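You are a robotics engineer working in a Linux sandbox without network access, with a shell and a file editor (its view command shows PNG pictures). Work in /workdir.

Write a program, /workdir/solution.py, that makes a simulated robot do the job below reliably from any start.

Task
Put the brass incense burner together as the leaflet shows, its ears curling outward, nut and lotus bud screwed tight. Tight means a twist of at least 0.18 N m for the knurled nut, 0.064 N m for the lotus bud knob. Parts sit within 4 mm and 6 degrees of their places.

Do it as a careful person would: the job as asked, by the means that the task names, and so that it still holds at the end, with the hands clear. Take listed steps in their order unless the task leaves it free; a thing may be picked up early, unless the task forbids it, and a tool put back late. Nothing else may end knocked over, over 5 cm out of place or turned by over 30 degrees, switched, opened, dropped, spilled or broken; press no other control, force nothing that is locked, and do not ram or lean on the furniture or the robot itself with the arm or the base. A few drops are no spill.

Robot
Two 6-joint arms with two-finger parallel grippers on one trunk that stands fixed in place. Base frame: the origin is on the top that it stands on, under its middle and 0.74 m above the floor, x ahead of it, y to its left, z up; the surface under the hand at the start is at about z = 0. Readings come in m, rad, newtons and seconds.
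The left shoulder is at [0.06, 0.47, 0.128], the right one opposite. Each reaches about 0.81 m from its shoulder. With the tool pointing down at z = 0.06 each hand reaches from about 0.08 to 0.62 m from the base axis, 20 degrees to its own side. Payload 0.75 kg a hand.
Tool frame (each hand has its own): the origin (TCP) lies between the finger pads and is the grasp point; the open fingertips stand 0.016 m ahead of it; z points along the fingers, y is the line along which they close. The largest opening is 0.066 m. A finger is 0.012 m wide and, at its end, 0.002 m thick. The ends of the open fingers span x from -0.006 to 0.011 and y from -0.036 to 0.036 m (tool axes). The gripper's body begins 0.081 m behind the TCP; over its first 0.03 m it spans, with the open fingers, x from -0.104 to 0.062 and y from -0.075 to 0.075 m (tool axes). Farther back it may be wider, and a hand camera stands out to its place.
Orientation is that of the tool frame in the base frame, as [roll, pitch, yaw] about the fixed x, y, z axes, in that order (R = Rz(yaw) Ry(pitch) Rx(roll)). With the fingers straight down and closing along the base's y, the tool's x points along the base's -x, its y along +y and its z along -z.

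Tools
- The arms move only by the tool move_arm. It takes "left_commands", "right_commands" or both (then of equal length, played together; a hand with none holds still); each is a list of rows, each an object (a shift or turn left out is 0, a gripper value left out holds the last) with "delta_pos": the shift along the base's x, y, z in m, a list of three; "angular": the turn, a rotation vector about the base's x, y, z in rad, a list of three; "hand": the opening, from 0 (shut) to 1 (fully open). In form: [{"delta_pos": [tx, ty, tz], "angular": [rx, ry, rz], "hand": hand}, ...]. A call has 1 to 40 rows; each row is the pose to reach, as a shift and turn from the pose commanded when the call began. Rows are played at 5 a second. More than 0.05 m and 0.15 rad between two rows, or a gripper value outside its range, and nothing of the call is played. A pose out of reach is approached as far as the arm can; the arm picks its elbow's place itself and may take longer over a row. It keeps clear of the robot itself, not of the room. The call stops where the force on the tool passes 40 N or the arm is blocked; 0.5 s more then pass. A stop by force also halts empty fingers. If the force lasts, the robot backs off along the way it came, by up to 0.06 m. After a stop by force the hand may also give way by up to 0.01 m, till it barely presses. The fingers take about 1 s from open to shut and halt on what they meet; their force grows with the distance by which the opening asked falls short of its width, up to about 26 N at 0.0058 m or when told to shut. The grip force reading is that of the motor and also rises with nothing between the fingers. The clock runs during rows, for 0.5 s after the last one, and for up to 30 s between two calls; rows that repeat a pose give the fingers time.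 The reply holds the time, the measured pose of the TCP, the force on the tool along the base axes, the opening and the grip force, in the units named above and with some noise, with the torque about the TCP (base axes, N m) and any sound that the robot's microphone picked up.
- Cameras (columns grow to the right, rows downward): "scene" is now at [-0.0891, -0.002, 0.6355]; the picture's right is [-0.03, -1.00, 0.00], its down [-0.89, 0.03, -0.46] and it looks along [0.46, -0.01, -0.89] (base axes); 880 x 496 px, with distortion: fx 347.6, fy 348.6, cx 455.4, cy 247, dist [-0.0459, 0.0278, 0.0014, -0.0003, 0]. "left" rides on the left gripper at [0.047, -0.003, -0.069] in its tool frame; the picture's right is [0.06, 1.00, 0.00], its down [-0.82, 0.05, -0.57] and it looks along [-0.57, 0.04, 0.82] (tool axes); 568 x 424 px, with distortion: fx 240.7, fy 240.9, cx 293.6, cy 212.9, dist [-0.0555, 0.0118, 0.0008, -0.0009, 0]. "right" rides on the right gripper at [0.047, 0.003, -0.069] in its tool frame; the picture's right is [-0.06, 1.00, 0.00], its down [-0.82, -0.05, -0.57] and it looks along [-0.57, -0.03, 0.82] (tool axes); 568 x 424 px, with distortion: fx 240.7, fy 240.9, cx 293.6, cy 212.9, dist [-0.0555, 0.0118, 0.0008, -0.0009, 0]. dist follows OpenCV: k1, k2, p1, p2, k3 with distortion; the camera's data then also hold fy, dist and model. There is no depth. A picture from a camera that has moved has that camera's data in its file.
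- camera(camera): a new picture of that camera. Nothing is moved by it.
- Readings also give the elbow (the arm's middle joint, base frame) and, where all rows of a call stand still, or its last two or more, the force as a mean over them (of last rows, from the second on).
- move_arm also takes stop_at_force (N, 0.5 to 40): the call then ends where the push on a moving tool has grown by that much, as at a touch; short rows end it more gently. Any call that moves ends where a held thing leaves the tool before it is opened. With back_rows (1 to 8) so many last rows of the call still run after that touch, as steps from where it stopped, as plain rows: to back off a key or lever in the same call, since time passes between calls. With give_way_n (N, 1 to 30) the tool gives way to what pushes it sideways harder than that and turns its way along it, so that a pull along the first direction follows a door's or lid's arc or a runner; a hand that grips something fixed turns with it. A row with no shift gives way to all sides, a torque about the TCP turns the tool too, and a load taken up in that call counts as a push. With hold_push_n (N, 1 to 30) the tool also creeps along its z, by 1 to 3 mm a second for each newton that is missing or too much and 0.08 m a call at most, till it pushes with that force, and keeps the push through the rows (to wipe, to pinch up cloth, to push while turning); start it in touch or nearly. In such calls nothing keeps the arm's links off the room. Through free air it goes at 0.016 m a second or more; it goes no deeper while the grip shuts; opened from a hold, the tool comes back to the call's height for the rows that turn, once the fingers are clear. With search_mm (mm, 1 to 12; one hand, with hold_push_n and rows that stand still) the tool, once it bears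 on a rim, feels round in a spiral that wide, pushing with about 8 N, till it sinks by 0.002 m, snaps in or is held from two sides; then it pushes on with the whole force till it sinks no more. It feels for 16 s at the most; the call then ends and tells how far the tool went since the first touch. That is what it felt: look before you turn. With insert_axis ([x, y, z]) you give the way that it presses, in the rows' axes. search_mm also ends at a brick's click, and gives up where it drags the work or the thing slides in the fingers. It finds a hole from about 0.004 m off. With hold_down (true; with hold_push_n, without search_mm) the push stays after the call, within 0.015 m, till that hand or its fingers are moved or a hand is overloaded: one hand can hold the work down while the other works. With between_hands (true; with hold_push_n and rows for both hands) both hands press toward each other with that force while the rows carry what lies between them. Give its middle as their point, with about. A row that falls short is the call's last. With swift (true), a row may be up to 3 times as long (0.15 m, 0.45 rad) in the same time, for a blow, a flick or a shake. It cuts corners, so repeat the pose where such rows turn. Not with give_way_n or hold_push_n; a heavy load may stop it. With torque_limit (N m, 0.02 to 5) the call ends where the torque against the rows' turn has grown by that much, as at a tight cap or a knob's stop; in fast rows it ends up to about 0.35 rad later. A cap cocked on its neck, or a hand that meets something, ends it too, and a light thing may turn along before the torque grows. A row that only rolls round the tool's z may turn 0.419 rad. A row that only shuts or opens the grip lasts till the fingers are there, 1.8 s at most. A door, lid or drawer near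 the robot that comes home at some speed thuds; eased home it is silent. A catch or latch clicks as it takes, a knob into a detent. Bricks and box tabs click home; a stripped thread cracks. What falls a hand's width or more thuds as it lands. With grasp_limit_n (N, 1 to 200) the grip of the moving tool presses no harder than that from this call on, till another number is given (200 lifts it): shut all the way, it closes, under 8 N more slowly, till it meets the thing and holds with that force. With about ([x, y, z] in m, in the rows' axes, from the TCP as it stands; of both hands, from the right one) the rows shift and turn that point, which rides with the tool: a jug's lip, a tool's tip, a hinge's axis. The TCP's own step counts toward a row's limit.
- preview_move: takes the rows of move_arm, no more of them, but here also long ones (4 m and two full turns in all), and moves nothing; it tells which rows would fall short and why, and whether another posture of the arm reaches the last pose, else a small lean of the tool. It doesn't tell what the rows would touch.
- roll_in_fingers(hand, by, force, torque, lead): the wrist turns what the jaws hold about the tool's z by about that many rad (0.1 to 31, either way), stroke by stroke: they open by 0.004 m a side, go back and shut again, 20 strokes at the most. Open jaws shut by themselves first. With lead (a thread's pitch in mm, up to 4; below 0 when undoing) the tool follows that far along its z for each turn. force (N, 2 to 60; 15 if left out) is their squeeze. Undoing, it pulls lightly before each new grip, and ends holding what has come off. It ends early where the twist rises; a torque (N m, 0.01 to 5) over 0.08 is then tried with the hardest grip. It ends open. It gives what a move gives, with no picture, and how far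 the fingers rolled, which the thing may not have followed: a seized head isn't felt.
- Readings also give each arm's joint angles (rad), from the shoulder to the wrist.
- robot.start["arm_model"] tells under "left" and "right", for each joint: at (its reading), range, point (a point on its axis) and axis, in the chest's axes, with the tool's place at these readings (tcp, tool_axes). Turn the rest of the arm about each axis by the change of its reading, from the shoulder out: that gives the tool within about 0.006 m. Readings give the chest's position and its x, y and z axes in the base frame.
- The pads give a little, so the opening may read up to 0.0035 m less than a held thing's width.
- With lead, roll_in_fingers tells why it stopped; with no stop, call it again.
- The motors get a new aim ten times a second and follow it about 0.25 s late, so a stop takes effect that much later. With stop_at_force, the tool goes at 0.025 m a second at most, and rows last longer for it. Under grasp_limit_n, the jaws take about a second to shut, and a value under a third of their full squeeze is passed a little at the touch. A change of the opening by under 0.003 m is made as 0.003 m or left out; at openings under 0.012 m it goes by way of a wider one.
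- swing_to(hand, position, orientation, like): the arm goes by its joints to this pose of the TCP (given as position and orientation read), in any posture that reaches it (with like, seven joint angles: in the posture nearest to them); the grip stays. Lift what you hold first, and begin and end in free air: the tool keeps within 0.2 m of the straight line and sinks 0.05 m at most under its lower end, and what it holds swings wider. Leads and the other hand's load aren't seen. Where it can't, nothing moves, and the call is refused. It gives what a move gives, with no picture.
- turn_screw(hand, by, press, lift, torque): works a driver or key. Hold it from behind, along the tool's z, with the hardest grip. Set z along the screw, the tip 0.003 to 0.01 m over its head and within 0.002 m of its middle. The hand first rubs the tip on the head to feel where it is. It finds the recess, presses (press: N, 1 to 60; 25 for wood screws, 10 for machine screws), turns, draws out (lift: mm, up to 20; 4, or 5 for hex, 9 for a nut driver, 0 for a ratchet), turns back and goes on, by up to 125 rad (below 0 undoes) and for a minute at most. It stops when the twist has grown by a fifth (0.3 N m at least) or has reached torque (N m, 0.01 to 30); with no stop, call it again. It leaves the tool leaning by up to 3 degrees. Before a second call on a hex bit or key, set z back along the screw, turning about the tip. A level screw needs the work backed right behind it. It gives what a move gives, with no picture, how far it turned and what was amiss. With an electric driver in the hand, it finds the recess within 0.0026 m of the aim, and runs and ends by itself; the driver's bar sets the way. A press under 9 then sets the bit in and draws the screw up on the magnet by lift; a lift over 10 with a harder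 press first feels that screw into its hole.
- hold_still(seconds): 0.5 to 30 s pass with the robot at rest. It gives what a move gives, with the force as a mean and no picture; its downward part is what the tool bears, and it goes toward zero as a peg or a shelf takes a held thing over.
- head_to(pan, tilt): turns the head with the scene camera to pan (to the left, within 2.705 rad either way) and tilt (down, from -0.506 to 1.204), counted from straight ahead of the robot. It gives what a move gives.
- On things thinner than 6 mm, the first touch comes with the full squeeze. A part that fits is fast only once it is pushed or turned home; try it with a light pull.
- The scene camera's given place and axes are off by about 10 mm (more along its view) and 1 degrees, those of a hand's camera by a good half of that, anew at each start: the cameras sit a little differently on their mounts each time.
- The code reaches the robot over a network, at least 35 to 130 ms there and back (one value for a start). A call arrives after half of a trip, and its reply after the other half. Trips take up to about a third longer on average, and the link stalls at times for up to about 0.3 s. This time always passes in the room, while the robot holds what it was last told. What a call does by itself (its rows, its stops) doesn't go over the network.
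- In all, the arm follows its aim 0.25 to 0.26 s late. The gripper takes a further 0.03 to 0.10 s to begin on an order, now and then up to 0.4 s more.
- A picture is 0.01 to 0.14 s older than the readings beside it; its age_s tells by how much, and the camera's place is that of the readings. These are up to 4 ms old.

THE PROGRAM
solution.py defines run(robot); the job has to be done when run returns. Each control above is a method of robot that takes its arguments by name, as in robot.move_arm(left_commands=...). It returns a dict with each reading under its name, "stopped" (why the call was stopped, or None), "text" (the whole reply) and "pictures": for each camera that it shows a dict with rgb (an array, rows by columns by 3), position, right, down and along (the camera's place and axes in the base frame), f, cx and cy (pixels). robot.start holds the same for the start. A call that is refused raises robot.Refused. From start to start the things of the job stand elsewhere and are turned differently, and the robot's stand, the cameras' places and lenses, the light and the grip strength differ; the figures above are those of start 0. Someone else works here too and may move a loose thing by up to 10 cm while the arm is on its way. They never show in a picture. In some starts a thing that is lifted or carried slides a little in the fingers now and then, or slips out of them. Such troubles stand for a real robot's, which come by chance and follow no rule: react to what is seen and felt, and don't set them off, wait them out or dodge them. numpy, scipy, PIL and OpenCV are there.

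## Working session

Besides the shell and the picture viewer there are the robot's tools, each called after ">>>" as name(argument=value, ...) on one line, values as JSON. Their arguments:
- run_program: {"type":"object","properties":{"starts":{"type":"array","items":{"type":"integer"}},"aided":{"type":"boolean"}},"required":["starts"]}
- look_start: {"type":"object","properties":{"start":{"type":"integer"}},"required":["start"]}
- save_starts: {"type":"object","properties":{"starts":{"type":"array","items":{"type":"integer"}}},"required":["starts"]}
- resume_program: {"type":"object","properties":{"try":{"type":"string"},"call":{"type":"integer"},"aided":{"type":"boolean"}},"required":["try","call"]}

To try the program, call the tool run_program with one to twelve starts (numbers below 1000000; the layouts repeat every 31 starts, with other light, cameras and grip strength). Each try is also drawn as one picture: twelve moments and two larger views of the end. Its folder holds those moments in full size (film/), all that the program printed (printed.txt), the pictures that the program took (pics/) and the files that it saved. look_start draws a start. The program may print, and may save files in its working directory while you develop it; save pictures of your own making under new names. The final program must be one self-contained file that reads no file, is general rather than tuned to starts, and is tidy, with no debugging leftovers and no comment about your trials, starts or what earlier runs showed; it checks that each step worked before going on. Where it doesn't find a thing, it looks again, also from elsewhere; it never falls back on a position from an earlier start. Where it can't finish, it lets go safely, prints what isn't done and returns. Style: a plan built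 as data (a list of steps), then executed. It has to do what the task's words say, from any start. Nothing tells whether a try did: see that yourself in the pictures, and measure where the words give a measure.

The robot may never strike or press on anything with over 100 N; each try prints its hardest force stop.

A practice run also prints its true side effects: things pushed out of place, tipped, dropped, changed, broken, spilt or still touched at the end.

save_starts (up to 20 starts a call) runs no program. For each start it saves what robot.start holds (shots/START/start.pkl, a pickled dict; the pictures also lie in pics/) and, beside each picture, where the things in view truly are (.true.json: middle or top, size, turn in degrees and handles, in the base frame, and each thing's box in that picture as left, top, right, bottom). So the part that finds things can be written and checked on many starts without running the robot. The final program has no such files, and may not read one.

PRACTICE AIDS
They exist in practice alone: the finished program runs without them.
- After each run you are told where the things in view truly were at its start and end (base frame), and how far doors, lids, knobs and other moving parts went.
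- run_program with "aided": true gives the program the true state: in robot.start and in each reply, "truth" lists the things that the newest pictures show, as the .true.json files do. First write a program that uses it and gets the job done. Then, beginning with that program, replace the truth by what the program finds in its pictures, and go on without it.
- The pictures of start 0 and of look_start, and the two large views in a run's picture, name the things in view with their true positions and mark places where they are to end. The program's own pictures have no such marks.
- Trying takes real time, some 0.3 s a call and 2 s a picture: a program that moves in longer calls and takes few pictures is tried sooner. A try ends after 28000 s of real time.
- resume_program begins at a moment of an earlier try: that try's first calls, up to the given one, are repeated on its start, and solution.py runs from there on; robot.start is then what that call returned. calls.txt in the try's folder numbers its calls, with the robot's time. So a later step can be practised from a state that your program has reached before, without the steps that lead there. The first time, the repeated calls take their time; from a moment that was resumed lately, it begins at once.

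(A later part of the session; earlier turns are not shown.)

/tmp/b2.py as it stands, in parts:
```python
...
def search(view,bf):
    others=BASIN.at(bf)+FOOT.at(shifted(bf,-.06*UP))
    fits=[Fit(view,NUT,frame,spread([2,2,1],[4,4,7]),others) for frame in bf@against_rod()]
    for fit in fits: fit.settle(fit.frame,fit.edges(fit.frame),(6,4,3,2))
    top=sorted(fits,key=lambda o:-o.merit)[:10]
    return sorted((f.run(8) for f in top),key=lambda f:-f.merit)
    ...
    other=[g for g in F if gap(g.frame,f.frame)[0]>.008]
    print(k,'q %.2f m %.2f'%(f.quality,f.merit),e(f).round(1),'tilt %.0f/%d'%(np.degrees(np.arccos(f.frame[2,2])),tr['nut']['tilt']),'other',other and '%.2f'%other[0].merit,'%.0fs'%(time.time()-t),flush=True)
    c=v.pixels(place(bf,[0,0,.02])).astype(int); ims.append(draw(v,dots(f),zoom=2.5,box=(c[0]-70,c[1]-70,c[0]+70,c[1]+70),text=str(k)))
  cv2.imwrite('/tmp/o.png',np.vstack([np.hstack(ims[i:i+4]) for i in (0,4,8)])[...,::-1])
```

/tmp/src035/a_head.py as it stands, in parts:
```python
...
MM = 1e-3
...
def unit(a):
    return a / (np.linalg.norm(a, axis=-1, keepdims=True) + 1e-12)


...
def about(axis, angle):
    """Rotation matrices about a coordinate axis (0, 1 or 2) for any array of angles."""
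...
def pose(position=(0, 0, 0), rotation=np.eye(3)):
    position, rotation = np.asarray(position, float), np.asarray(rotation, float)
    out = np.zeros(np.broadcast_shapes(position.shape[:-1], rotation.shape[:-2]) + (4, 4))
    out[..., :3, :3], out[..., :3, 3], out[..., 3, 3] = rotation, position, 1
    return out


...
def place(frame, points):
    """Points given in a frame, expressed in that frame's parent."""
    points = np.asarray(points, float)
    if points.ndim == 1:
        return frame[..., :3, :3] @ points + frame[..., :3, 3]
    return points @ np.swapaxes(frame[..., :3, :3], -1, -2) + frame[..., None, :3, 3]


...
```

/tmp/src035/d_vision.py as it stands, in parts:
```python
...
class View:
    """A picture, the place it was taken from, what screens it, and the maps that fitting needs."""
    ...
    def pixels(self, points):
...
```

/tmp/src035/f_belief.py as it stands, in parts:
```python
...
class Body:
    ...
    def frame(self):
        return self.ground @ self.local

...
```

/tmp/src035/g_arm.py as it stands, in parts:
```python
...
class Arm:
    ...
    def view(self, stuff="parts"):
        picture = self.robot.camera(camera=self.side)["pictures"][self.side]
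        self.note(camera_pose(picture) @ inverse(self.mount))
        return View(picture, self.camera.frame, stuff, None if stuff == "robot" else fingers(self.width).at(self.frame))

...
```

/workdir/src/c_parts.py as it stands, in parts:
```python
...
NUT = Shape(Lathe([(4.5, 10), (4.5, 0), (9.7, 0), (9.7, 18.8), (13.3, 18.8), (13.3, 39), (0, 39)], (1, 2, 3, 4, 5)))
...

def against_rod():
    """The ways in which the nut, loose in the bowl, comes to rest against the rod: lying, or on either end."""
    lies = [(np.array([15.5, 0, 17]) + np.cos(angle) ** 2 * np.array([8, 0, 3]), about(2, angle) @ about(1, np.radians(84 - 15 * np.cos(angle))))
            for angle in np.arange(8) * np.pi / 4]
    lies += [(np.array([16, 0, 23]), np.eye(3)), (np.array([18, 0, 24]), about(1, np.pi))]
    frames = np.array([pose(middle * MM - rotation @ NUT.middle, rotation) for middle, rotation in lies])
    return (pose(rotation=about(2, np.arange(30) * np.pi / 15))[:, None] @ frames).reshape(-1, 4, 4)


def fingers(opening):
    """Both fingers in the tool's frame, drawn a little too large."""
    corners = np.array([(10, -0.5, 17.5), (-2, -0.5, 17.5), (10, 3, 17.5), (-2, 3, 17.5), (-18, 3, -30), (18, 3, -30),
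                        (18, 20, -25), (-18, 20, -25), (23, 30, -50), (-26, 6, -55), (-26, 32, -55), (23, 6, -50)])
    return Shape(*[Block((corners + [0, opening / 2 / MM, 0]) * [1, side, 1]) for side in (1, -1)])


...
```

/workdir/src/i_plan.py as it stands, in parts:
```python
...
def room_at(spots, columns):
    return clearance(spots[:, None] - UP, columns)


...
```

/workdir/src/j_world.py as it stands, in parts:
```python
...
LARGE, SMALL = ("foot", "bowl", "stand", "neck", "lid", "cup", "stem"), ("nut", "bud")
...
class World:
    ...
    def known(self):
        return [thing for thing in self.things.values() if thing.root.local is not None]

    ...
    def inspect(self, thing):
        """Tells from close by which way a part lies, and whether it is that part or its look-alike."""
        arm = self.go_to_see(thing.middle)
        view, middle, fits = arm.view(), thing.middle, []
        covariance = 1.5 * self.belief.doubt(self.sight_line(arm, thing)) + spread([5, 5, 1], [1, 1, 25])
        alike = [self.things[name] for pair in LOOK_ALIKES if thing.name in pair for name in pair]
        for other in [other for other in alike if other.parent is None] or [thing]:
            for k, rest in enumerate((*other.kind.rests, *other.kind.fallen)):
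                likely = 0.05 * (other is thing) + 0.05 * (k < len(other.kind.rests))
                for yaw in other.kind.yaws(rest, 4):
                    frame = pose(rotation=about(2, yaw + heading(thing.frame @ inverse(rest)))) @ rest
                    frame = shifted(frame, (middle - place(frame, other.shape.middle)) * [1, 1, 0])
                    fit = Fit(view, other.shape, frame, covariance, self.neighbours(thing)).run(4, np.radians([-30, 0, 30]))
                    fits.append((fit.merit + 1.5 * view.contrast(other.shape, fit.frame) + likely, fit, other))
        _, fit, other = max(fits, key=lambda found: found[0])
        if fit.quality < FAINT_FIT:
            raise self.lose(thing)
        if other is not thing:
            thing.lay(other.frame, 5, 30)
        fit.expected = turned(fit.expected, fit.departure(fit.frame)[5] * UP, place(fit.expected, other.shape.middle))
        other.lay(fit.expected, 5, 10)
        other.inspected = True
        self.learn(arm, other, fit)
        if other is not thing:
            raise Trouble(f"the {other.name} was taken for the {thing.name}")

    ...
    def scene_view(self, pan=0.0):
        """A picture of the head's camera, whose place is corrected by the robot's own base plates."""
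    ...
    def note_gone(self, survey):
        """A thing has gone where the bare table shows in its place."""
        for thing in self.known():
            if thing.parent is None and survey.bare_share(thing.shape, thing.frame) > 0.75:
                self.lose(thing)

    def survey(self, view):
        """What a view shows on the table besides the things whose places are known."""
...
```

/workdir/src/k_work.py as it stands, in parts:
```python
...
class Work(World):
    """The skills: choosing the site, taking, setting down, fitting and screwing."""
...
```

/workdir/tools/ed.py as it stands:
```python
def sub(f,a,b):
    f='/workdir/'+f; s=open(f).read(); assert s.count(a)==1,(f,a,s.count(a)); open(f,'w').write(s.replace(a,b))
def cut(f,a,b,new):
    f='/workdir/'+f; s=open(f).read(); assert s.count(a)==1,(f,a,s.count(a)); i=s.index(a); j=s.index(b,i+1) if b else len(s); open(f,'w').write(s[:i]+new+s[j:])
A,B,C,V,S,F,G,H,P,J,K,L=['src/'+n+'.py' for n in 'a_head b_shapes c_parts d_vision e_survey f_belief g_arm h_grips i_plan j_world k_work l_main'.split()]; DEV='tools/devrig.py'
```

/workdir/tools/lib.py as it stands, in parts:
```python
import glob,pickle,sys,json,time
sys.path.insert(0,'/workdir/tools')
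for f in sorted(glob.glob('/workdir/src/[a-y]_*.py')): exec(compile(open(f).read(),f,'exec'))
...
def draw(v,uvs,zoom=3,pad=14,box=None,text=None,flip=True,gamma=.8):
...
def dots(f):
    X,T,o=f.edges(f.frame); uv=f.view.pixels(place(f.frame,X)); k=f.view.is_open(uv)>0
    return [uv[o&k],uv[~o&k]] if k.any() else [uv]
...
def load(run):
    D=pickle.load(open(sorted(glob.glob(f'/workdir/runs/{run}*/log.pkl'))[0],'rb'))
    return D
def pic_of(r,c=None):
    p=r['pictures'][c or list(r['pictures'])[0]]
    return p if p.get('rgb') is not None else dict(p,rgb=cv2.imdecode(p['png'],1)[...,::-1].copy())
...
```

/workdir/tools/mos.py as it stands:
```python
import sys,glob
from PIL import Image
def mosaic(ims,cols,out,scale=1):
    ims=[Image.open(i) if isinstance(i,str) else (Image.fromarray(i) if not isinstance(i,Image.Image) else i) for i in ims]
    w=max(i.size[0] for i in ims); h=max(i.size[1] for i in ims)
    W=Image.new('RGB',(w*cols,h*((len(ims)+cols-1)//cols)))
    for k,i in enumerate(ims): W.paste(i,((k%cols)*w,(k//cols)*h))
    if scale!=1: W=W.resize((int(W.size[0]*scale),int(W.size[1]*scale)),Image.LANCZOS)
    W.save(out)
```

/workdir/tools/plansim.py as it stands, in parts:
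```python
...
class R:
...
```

```bash
cd /workdir; grep -v '^\s*$' runs/037_start200/printed.txt | sed -n '/^\[41 /,/^\[127 /p' | grep -v "^\[[0-9]* [0-9]*s\]        " | cut -c1-120; cat > /tmp/b4.py <<'EOF'
import sys; sys.path.insert(0,'/tmp')
from b2 import *
D=load('037_start200'); L=D['log']; ims=[]
for k in (45,57,116):
    n=[n for n in D['notes'] if n['call']==k-1 and n['name']=='bowl'][0]; t=time.time()
    v=View(pic_of(L[k][2]),n['cam']); bf=n['frame']; F=search(v,bf); f=F[0]
    tr={o['name'].split()[-1]:o for o in L[k][2]['truth']}; rel=np.subtract(tr['nut']['centre'],tr['bowl']['centre'])
    e=lambda f:(place(f.frame,NUT.middle)-place(bf,[0,0,.028])-rel)*1e3
    print(k,'q %.2f m %.2f'%(f.quality,f.merit),e(f).round(1),'tilt %.0f/%d'%(np.degrees(np.arccos(f.frame[2,2])),tr['nut']['tilt']),rel*1e3)
    c=v.pixels(place(bf,[0,0,.02])).astype(int); ims.append(draw(v,dots(f),zoom=2.5,box=(c[0]-90,c[1]-90,c[0]+90,c[1]+90),text=str(k)))
cv2.imwrite('/tmp/o.png',np.hstack([cv2.resize(i,(450,450)) for i in ims])[...,::-1])
EOF
python /tmp/b4.py
```

```text
[41 413s] LOSE nut fish_and_drop
[41 413s] TROUBLE the nut is not where it was ['<module>', 'run', 'perform', 'fish_and_drop', 'lose']
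[43 421s] SEE [156.3 -19.1  88.3] 0.11 left pitch -17
[44 421s]    fit l bowl q 0.75 n 462 s 4 [-0.4  1.2  0.7] [-0.9 -1.  -0.3]
[45 421s] IN BOWL False False False -98.0
[45 421s] == mark put_on nut
[48 429s] found 0.6 False nut False
[48 429s] HOLLOW nut False
[51 432s] found 0.6 False nut False
[51 432s] HOLLOW nut False
[54 435s] found 0.6 False nut False
[54 435s] HOLLOW nut False
[55 440s] SEE [155.9 -19.1  88.1] 0.11 left pitch -17
[56 440s]    fit l bowl q 0.78 n 495 s 1 [-0.3  1.   1.2] [-0.4 -0.4 -0.2]
[57 440s] IN BOWL False False False -98.0
[58 445s] SEE [255.1 -18.6   0. ] 0.2 left pitch -17
[59 445s]    fit l foot q 0.61 n 92 s 17 [-4.9 -1.4  0.7] [-0.  -2.1  0. ]
[59 445s]    fit l bowl q 0.60 n 300 s 4 [2. 1. 2.] [-0.4 -0.9  0.5]
[59 445s]    fit l stand q 0.00 n 0 s 0 [0. 0. 0.] [0. 0. 0.]
[59 445s]    fit l neck q 0.55 n 58 s 2 [-3.3  0.5 -1. ] [-0.9 -0.2 -0.1]
[59 445s]    fit l lid q 0.00 n 0 s 0 [0. 0. 0.] [0. 0. 0.]
[59 445s]    fit l cup q 0.00 n 0 s 0 [0. 0. 0.] [0. 0. 0.]
[59 445s]    fit l stem q 0.00 n 0 s 0 [0. 0. 0.] [0. 0. 0.]
[60 445s] found 0.6 False nut False
[60 445s] HOLLOW nut False
[61 449s] SEE [155.1  81.4   0. ] 0.2 left pitch -17
[62 449s]    fit l foot q 0.46 n 107 s 4 [-1.8 -1.3 -2.1] [-0.7 -0.7 -0.1]
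[62 449s]    fit l bowl q 0.62 n 475 s 14 [ 2.1 -0.8  0.6] [ 0.1 -0.3  0.1]
[62 449s]    fit l stand q 0.00 n 0 s 0 [0. 0. 0.] [0. 0. 0.]
[62 449s]    fit l neck q 0.51 n 45 s 8 [-0.1  1.8 -2.2] [-0.2 -1.3  6.1]
[62 449s]    fit l lid q 0.00 n 0 s 0 [0. 0. 0.] [0. 0. 0.]
[62 449s]    fit l cup q 0.45 n 20 s 2 [-4.5  1.2  0.2] [-0.6  0.6  0.6]
[62 449s]    fit l stem q 0.00 n 0 s 0 [0. 0. 0.] [0. 0. 0.]
[63 449s] found 0.6 False nut False
[63 449s] HOLLOW nut False
[65 458s] SEE [ 155.1 -118.6    0. ] 0.2 right pitch -17
[66 458s]    fit r foot q 0.46 n 118 s 17 [-6.3  2.1  0.7] [ 2.6  0.5 -0.1]
[66 458s]    fit r bowl q 0.58 n 348 s 49 [1.7 2.9 3.7] [0.4 0.4 0.3]
[66 458s]    fit r stand q 0.64 n 33 s 3 [ 5.7 -3.5  1.8] [-0.3  0.4  0.1]
[66 458s]    fit r neck q 0.00 n 0 s 0 [0. 0. 0.] [0. 0. 0.]
[66 458s]    fit r lid q 0.00 n 0 s 0 [0. 0. 0.] [0. 0. 0.]
[66 458s]    fit r cup q 0.00 n 0 s 0 [0. 0. 0.] [0. 0. 0.]
[66 458s]    fit r stem q 0.00 n 0 s 0 [0. 0. 0.] [0. 0. 0.]
[67 458s] found 0.6 False nut False
[67 458s] HOLLOW nut False
[68 461s] SEE [ 55.1 -18.6   0. ] 0.2 right pitch -17
[69 461s]    fit r foot q 0.44 n 84 s 5 [ 1.3 -1.2 -2.7] [-0.4 -1.2  0. ]
[69 461s]    fit r bowl q 0.63 n 520 s 10 [ 1.9 -2.1 -1.7] [ 0.  -0.   0.5]
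[69 461s]    fit r stand q 0.00 n 0 s 0 [0. 0. 0.] [0. 0. 0.]
[69 461s]    fit r neck q 0.58 n 138 s 7 [-2.2 -1.3  3.6] [-0.8  1.1  0.6]
[69 461s]    fit r lid q 0.43 n 18 s 12 [ -2.4 -12.    1.8] [-0.6  0.3  0.3]
[69 461s]    fit r cup q 0.00 n 0 s 0 [0. 0. 0.] [0. 0. 0.]
[69 461s]    fit r stem q 0.00 n 0 s 0 [0. 0. 0.] [0. 0. 0.]
[70 461s] found 0.6 False nut False
[70 461s] HOLLOW nut False
[71 465s] SEE [  50. -120.    0.] 0.2 right pitch -17
[72 465s]    fit r foot q 0.57 n 104 s 17 [-1.   4.8  0.2] [-1.8 -0.  -0.4]
[72 465s]    fit r bowl q 0.56 n 338 s 9 [ 0.2  0.4 -3.6] [-0.1 -0.1 -0. ]
[72 465s]    fit r stand q 0.00 n 0 s 0 [0. 0. 0.] [0. 0. 0.]
[72 465s]    fit r neck q 0.00 n 0 s 0 [0. 0. 0.] [0. 0. 0.]
[72 465s]    fit r lid q 0.50 n 12 s 8 [-6.2 -9.1  0.7] [-0.1  0.   0. ]
[72 465s]    fit r cup q 0.00 n 0 s 0 [0. 0. 0.] [0. 0. 0.]
[72 465s]    fit r stem q 0.00 n 0 s 0 [0. 0. 0.] [0. 0. 0.]
[73 465s] found 0.6 False nut False
[73 465s] HOLLOW nut False
[74 471s] SEE [ 300. -120.    0.] 0.2 right pitch -17
[75 471s]    fit r foot q 0.54 n 105 s 15 [-3.6  0.3  1. ] [-1.8 -1.5 -0.1]
[75 471s]    fit r bowl q 0.63 n 234 s 10 [-1.4 -1.2  0.3] [ 0.2 -0.3 -0.6]
[75 471s]    fit r stand q 0.00 n 0 s 0 [0. 0. 0.] [0. 0. 0.]
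[75 471s]    fit r neck q 0.53 n 112 s 7 [ 4.2 -1.8  4.4] [0.  1.7 0.8]
[75 471s]    fit r lid q 0.00 n 0 s 0 [0. 0. 0.] [0. 0. 0.]
[75 471s]    fit r cup q 0.22 n 3 s 0 [ 0.2 -2.8 -0.5] [-0.  0. -0.]
[75 471s]    fit r stem q 0.00 n 0 s 0 [0. 0. 0.] [0. 0. 0.]
[76 471s] found 0.6 False nut False
[76 471s] HOLLOW nut False
[78 482s] SEE [ 50. 120.   0.] 0.2 left pitch -17
[79 482s]    fit l foot q 0.64 n 104 s 14 [ 1.4 -6.5 -2.7] [-0.4  1.6  0.4]
[79 482s]    fit l bowl q 0.60 n 101 s 25 [-2.  -1.  -3.3] [ 0.1  0.2 -0.8]
[79 482s]    fit l stand q 0.00 n 0 s 0 [0. 0. 0.] [0. 0. 0.]
[79 482s]    fit l neck q 0.69 n 266 s 3 [0.4 0.3 1.7] [ 0.4  1.1 -2.7]
[79 482s]    fit l lid q 0.00 n 0 s 0 [0. 0. 0.] [0. 0. 0.]
[79 482s]    fit l cup q 0.00 n 0 s 0 [0. 0. 0.] [0. 0. 0.]
[79 482s]    fit l stem q 0.00 n 0 s 0 [0. 0. 0.] [0. 0. 0.]
[80 482s] found 0.6 False nut False
[80 482s] HOLLOW nut False
[81 488s] SEE [300. 120.   0.] 0.2 left pitch -17
[82 488s]    fit l foot q 0.60 n 140 s 3 [-2.  -2.3  0.3] [0.6 0.2 0.1]
[82 488s]    fit l bowl q 0.59 n 330 s 8 [-0.9  2.3  0.4] [-0.  -1.   0.3]
[82 488s]    fit l stand q 0.48 n 33 s 6 [4.7 0.6 1.7] [-0.5  0.3  0.1]
[82 488s]    fit l neck q 0.54 n 105 s 4 [-1.3 -0.7 -2.2] [-0.9 -0.3 -0.6]
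[82 488s]    fit l lid q 0.49 n 14 s 7 [-6.5 -5.   1.7] [ 0.2  0.4 -0.2]
[82 488s]    fit l cup q 0.00 n 0 s 0 [0. 0. 0.] [0. 0. 0.]
[82 488s]    fit l stem q 0.00 n 0 s 0 [0. 0. 0.] [0. 0. 0.]
[83 488s] found 0.6 True nut err [-269.6 -125.9  -71.7] tilt 120
[85 501s] SEE [-104.6 -135.9   13.3] None right pitch -17
[86 501s] TROUBLE the bud was taken for the nut ['steps', 'perform', 'put_on', 'carry', 'inspect']
[86 501s] BACK OUT
[95 518s] SEE [ 381.8 -124.4   13.3] None right pitch -0
[96 518s] inspected nut err [ 216.8 -114.4  -65.5] tilt 120 yaw -183 -98.0
[96 518s] TAKE nut right pitch 0 cost 0.0 final
[98 521s]    fit r nut q 0.39 n 81 s 22 [ -6.3   3.5 -15.3] [-0.1  2.4 -9. ]
[98 521s] LOSE nut see
[98 521s] TROUBLE the nut is not where it was ['take', 'close_on', 'reach_for', 'see', 'lose']
[98 521s] BACK OUT
[107 533s] found 0.6 False nut False
[107 533s] HOLLOW nut False
[110 537s] found 0.6 False nut False
[110 537s] HOLLOW nut False
[113 540s] found 0.6 False nut False
[113 540s] HOLLOW nut False
[114 544s] SEE [154.9 -16.4  87.9] 0.11 right pitch -17
[115 544s]    fit r bowl q 0.73 n 494 s 5 [ 0.9 -2.   1.2] [0.4 0.4 1. ]
[116 544s] IN BOWL False False False -98.0
[117 548s] SEE [252.6 -16.9   0. ] 0.2 right pitch -17
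[118 548s]    fit r foot q 0.59 n 88 s 35 [-3.7  0.8  3.1] [ 0.  -3.3 -0.6]
[118 548s]    fit r bowl q 0.49 n 168 s 11 [ 2.4 -0.7 -0.6] [-0.6  0.5  0.4]
[118 548s]    fit r stand q 0.00 n 0 s 0 [0. 0. 0.] [0. 0. 0.]
[118 548s]    fit r neck q 0.00 n 0 s 0 [0. 0. 0.] [0. 0. 0.]
[118 548s]    fit r lid q 0.00 n 0 s 0 [0. 0. 0.] [0. 0. 0.]
[118 548s]    fit r cup q 0.00 n 0 s 0 [0. 0. 0.] [0. 0. 0.]
[118 548s]    fit r stem q 0.00 n 0 s 0 [0. 0. 0.] [0. 0. 0.]
[119 548s] found 0.6 False nut False
[119 548s] HOLLOW nut False
[120 554s] SEE [ 152.6 -116.9    0. ] 0.2 right pitch -18
[121 554s]    fit r foot q 0.48 n 107 s 9 [ 0.7 -0.4 -1.7] [ 1.8 -0.3  0.7]
[121 554s]    fit r bowl q 0.65 n 432 s 35 [2.1 2.5 2.1] [0.2 0.7 0.1]
[121 554s]    fit r stand q 0.65 n 52 s 8 [-1.1 -1.1 -2.8] [-0.8  1.7  0.3]
[121 554s]    fit r neck q 0.00 n 0 s 0 [0. 0. 0.] [0. 0. 0.]
[121 554s]    fit r lid q 0.00 n 0 s 0 [0. 0. 0.] [0. 0. 0.]
[121 554s]    fit r cup q 0.00 n 0 s 0 [0. 0. 0.] [0. 0. 0.]
[121 554s]    fit r stem q 0.00 n 0 s 0 [0. 0. 0.] [0. 0. 0.]
[122 554s] found 0.6 True nut err [ 216.6 -111.2  -71.7] tilt 120
[124 558s] SEE [ 381.6 -121.2   13.3] None right pitch -0
[125 558s] inspected nut err [ 215.3 -110.7  -65.5] tilt 120 yaw 34 -98.0
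[125 558s] TAKE nut right pitch 0 cost 0.0 final
[127 562s]    fit r nut q 0.37 n 85 s 2 [0.8 1.1 0.1] [ 1.5 -0.1 -0. ]
45 q 0.41 m 0.39 [-24.4  -5.8  -1.4] tilt 4/120 [ 9.  7. -3.]
57 q 0.31 m 0.30 [-2.9 11.  -5.7] tilt 93/120 [ 9.  7. -3.]
116 q 0.29 m 0.28 [-2.   9.8 -6.3] tilt 92/120 [ 9.  7. -3.]
```

View /tmp/o.png

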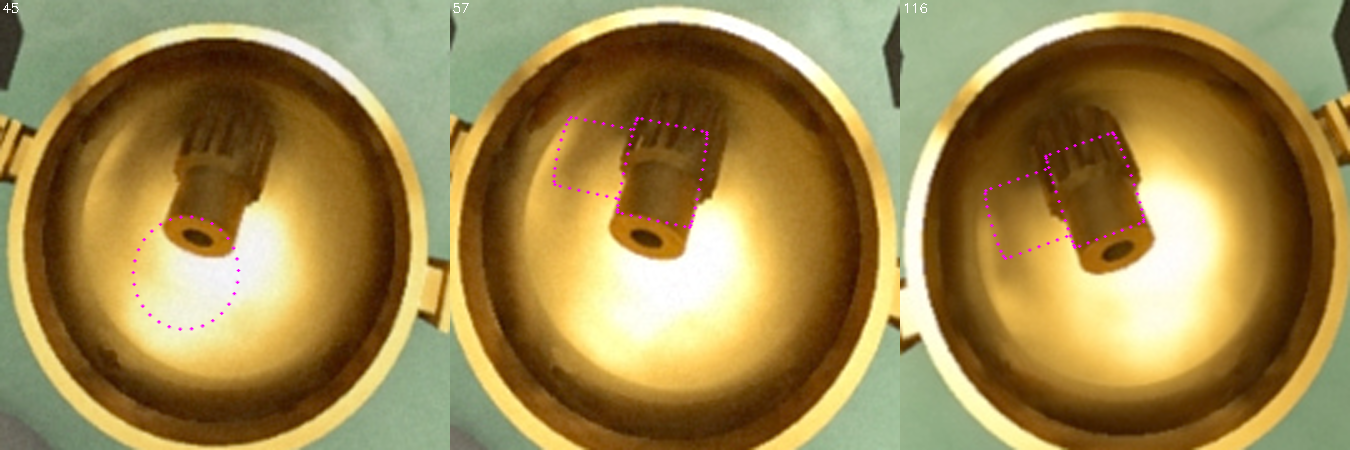

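```bash
cd /workdir; cat > /tmp/b5.py <<'EOF'
import sys; sys.path.insert(0,'/workdir/tools')
from lib import *
D=load('037_start200'); L=D['log']; ims=[]
for k in (60,63,70,83,86,96):
    im=pic_of(L[k][2])['rgb'][::-1,::-1,::-1].copy(); cv2.putText(im,str(k),(5,20),0,.7,(255,255,255),2); ims.append(im)
cv2.imwrite('/tmp/o.png',np.vstack([np.hstack(ims[:3]),np.hstack(ims[3:])]))
S=D['states']['lost'][1]; print(np.round(S['leaflet'],2)[[0,8,9,17]],S['table'].round(2))
EOF
python /tmp/b5.py
```

```text
[[-0.15  0.46  0.04  0.13]
 [-0.12 -0.12  0.04  0.13]
 [-0.21  0.46  0.06  0.27]
 [-0.18 -0.13  0.06  0.27]] [[ 1.   -0.   -0.54]
 [ 1.   -0.01 -0.54]
 [ 0.8  -0.6  -0.8 ]
 [ 0.08 -1.   -0.68]
 [ 0.65  0.76 -0.82]
 [ 0.38  0.93 -0.78]
 [-0.03 -1.   -0.65]
 [-0.03 -1.   -0.65]
 [-0.17 -0.99 -0.67]
 [ 0.99 -0.12 -0.61]
 [ 1.   -0.04 -0.56]
 [ 0.02 -1.   -0.65]
 [ 0.03 -1.   -0.65]
 [-0.89  0.46 -0.51]
 [-0.13  0.99 -0.68]
 [-0.07 -1.   -0.66]
 [-0.08 -1.   -0.66]
 [ 0.   -1.   -0.65]
 [ 0.   -1.   -0.65]
 [ 0.03 -1.   -0.65]
 [ 0.03 -1.   -0.65]
 [-0.17  0.99 -0.68]
 [ 0.04  1.   -0.69]
 [-1.   -0.01 -0.26]
 [-0.18  0.98 -0.68]
 [-0.17  0.98 -0.68]
 [-0.24  0.97 -0.68]
 [-0.22  0.98 -0.68]
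 [-0.18  0.98 -0.68]
 [-0.2   0.98 -0.68]
 [ 1.    0.02 -0.55]
 [ 1.    0.02 -0.55]
 [ 1.    0.02 -0.55]
 [ 1.    0.02 -0.55]
 [ 1.    0.02 -0.55]
 [ 1.    0.02 -0.55]
 [ 1.    0.02 -0.55]
 [ 0.08  1.   -0.69]
 [ 0.07  1.   -0.69]
 [ 0.1   1.   -0.69]
 [ 0.1   1.   -0.69]
 [ 0.09  1.   -0.69]
 [ 0.09  1.   -0.69]
 [-1.   -0.01 -0.26]
 [-1.   -0.01 -0.26]
 [-1.   -0.02 -0.26]
 [-1.   -0.02 -0.26]
 [-1.   -0.02 -0.26]
 [-1.   -0.01 -0.26]
 [-1.   -0.02 -0.26]
 [-1.   -0.02 -0.26]
 [-1.   -0.09 -0.29]
 [-1.   -0.08 -0.29]
 [-1.   -0.08 -0.29]
 [-1.   -0.06 -0.28]
 [-1.   -0.08 -0.29]
 [-1.   -0.03 -0.27]
 [-1.   -0.04 -0.27]
 [-1.   -0.05 -0.28]
 [-1.   -0.05 -0.27]
 [-1.   -0.05 -0.27]
 [-1.    0.   -0.26]
 [-1.    0.   -0.26]
 [-1.    0.01 -0.27]
 [-1.    0.01 -0.26]
 [-1.    0.02 -0.27]
 [-1.    0.02 -0.27]
 [-1.    0.01 -0.27]
 [-1.    0.01 -0.27]
 [-1.    0.05 -0.28]
 [-1.    0.04 -0.28]
 [-1.    0.04 -0.28]
 [-1.    0.04 -0.28]
 [-1.    0.02 -0.27]
 [-1.    0.02 -0.27]
 [-1.    0.03 -0.28]
 [-1.    0.03 -0.27]
 [-1.    0.05 -0.29]
 [-1.    0.05 -0.29]
 [-1.    0.06 -0.29]
 [-1.    0.06 -0.29]
 [-1.    0.07 -0.3 ]
 [-1.    0.07 -0.29]
 [-1.    0.07 -0.3 ]
 [-0.25  0.97 -0.68]
 [-0.25  0.97 -0.68]
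 [-0.23  0.97 -0.68]
 [-0.23  0.97 -0.68]
 [-0.19  0.98 -0.68]
 [-0.19  0.98 -0.68]
 [-0.21  0.98 -0.68]
 [-0.21  0.98 -0.68]
 [ 1.    0.02 -0.55]
 [ 1.    0.02 -0.55]
 [-1.   -0.   -0.26]
 [-1.   -0.   -0.26]
 [-1.   -0.01 -0.26]
 [-1.   -0.   -0.26]
 [-1.   -0.01 -0.26]
 [-1.   -0.01 -0.26]
 [-1.   -0.01 -0.26]
 [-1.   -0.01 -0.26]
 [-1.   -0.02 -0.26]
 [-1.   -0.02 -0.26]
 [-1.   -0.01 -0.26]
 [-1.   -0.01 -0.26]
 [-1.   -0.09 -0.3 ]
 [-1.   -0.09 -0.3 ]
 [-1.   -0.06 -0.28]
 [-1.   -0.06 -0.28]
 [-1.   -0.07 -0.28]
 [-1.   -0.07 -0.28]
 [-1.   -0.03 -0.26]
 [-1.   -0.03 -0.26]
 [-1.   -0.03 -0.27]
 [-1.   -0.04 -0.27]
 [-1.   -0.04 -0.27]
 [-1.   -0.04 -0.27]
 [-1.    0.08 -0.3 ]
 [-1.    0.08 -0.3 ]]
```

View /tmp/o.png

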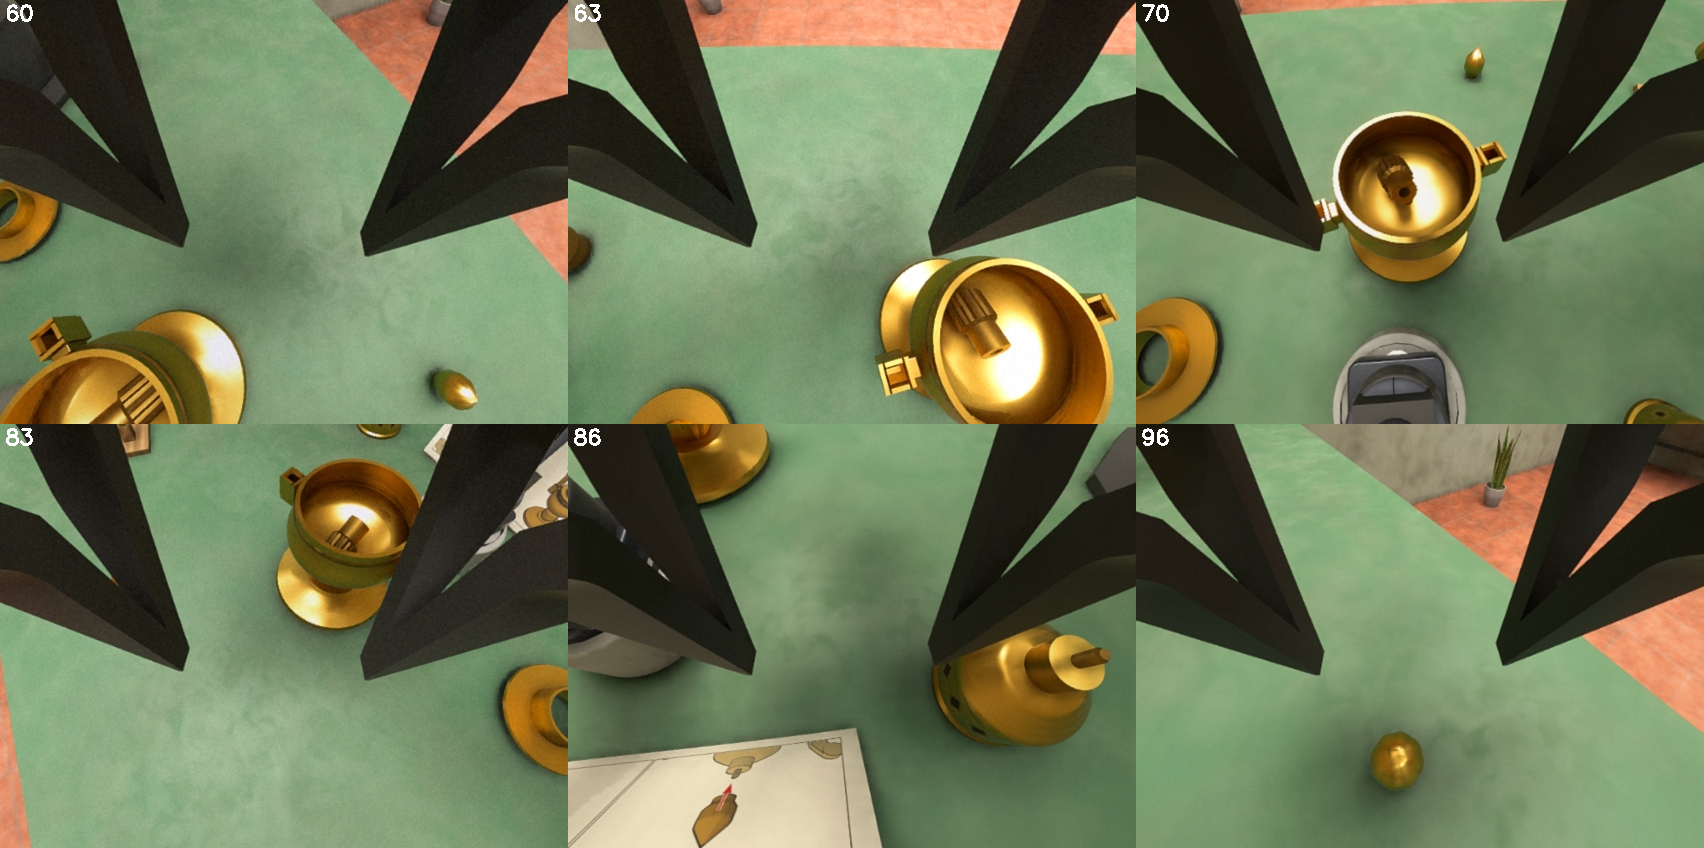

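```bash
cd /workdir/tools; python - <<'EOF'
from ed import *
cut(C,'def against_rod():','def fingers(opening):','''def against_rod():
    """The ways in which the nut comes to rest when it is loose in the bowl: beside the rod, or leaning on its tip."""
    ways = [(15.5 + 8 * np.cos(angle) ** 2, 17 + 3 * np.cos(angle) ** 2, angle, 84 - 15 * np.cos(angle)) for angle in np.arange(8) * np.pi / 4]
    ways += [(11.5, 25, 0, 120), (16, 24, 0, 108), (10, 27, np.pi, 55), (15, 25, np.pi, 68)]
    frames = np.array([pose([radius * MM, 0, height * MM], about(2, yaw) @ about(1, np.radians(tilt))) @ pose(-NUT.middle)
                       for radius, height, yaw, tilt in ways])
    return (pose(rotation=about(2, np.arange(30) * np.pi / 15))[:, None] @ frames).reshape(-1, 4, 4)


''')
sub(J,'''        for thing in self.known():
            if thing.root not in self.missing:
                survey.explain''','''        survey.patches = [(where, patch) for where, patch in survey.patches
                          if room_at(where[None], self.leaflet)[0] > 0 and unit(view.eye - where)[2] > 0.52]
        for thing in self.known():
            if thing.root not in self.missing:
                survey.explain''')
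sub(J,'''        for other in [other for other in alike if other.parent is None] or [thing]:
''','''        stood_up = [other for other in alike if other.name in SMALL and other.inspected and other.frame[2, 2] > 0.99]
        for other in [other for other in alike if other.parent is None and other not in stood_up] or [thing]:
''')
EOF
cd /workdir; python /tmp/b4.py; python /tmp/b2.py | cut -c1-80; cat > /tmp/b6.py <<'EOF'
import sys; sys.path.insert(0,'/workdir/tools')
from plansim import *
worst=[]
for s in range(31):
    st=pickle.load(open(f'/workdir/shots/{s}/start.pkl','rb')); w=Work(R(st)); v=w.scene_view(); w.survey(v)
    T=json.load(open(f'/workdir/shots/{s}/pics/000_scene.true.json'))['things']
    c=np.array([o['centre'] for o in T]); worst.append((s,round(1e3*room_at(c,w.leaflet).min()) if len(w.leaflet) else None,round(unit(v.eye-c)[:,2].min(),2)))
print([(a,b,float(c)) for a,b,c in worst])
EOF
python /tmp/b6.py
```

```text
45 q 0.30 m 0.28 [-1.9  9.7 -7.5] tilt 92/120 [ 9.  7. -3.]
57 q 0.31 m 0.30 [-2.9 11.  -5.7] tilt 93/120 [ 9.  7. -3.]
116 q 0.29 m 0.28 [-2.   9.8 -6.3] tilt 92/120 [ 9.  7. -3.]
21 q 0.51 m 0.51 [-1.2  0.5 -0.1] tilt 70/69 other 0.29 2s
25 q 0.53 m 0.53 [-1.1  0.6  0.2] tilt 70/69 other 0.24 2s
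46 q 0.54 m 0.53 [-1.1 -0.1  0.5] tilt 69/69 other 0.27 2s
50 q 0.51 m 0.50 [-0.6  0.6  0.1] tilt 70/69 other 0.23 2s
89 q 0.52 m 0.50 [-0.9  0.2 -0.2] tilt 79/82 other 0.36 2s
120 q 0.51 m 0.47 [-0.4 -0.2 -1.6] tilt 80/82 other 0.23 2s
137 q 0.53 m 0.50 [-0.1  0.3 -0.4] tilt 80/82 other 0.35 2s
154 q 0.53 m 0.49 [-0.1  0.1 -0.2] tilt 80/82 other 0.34 2s
171 q 0.55 m 0.52 [-0.1  0.1 -0.3] tilt 80/82 other 0.27 2s
205 q 0.47 m 0.47 [-0.5 -0.6  0.2] tilt 83/86 other 0.25 2s
231 q 0.53 m 0.51 [ 0.1 -0.7  0. ] tilt 81/84 other 0.36 2s
259 q 0.53 m 0.51 [-0.4  0.5 -0.9] tilt 83/86 other 0.41 2s
[(0, -61, 0.59), (1, 107, 0.69), (2, 169, 0.75), (3, -60, 0.57), (4, -62, 0.6), (5, -54, 0.55), (6, -44, 0.57), (7, -63, 0.56), (8, -50, 0.56), (9, 67, 0.71), (10, -59, 0.6), (11, -61, 0.56), (12, 75, 0.72), (13, -61, 0.59), (14, 80, 0.69), (15, 77, 0.65), (16, 124, 0.73), (17, -62, 0.59), (18, 76, 0.67), (19, -41, 0.55), (20, -59, 0.6), (21, 92, 0.74), (22, -40, 0.56), (23, 83, 0.72), (24, 151, 0.7), (25, -62, 0.58), (26, 120, 0.75), (27, -62, 0.55), (28, -46, 0.56), (29, -61, 0.56), (30, 104, 0.7)]
```

```bash
cd /workdir; ls; ls src tools; cat /tmp/b6.py
```

```text
__pycache__
pics
runs
shots
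solution.py
src
start0
tools
view
src:
a_head.py
b_shapes.py
c_parts.py
d_vision.py
e_survey.py
f_belief.py
g_arm.py
h_grips.py
i_plan.py
j_world.py
k_work.py
l_main.py

tools:
bundle.py
col.py
dev.py
devrig.py
ed.py
ev.sh
fin.py
fing.py
hid.py
insp.py
insp2.py
kin.py
lay.py
leaf.py
lib.py
log.sh
mk.sh
mos.py
ov.py
ovl.py
pics.py
plansim.py
prof.py
q6.py
qtest.py
refit.py
rel.py
sol035.py
surveytest.py
sv.py
tp.py
vis.py
import sys; sys.path.insert(0,'/workdir/tools')
from plansim import *
worst=[]
for s in range(31):
    st=pickle.load(open(f'/workdir/shots/{s}/start.pkl','rb')); w=Work(R(st)); v=w.scene_view(); w.survey(v)
    T=json.load(open(f'/workdir/shots/{s}/pics/000_scene.true.json'))['things']
    c=np.array([o['centre'] for o in T]); worst.append((s,round(1e3*room_at(c,w.leaflet).min()) if len(w.leaflet) else None,round(unit(v.eye-c)[:,2].min(),2)))
print([(a,b,float(c)) for a,b,c in worst])
```

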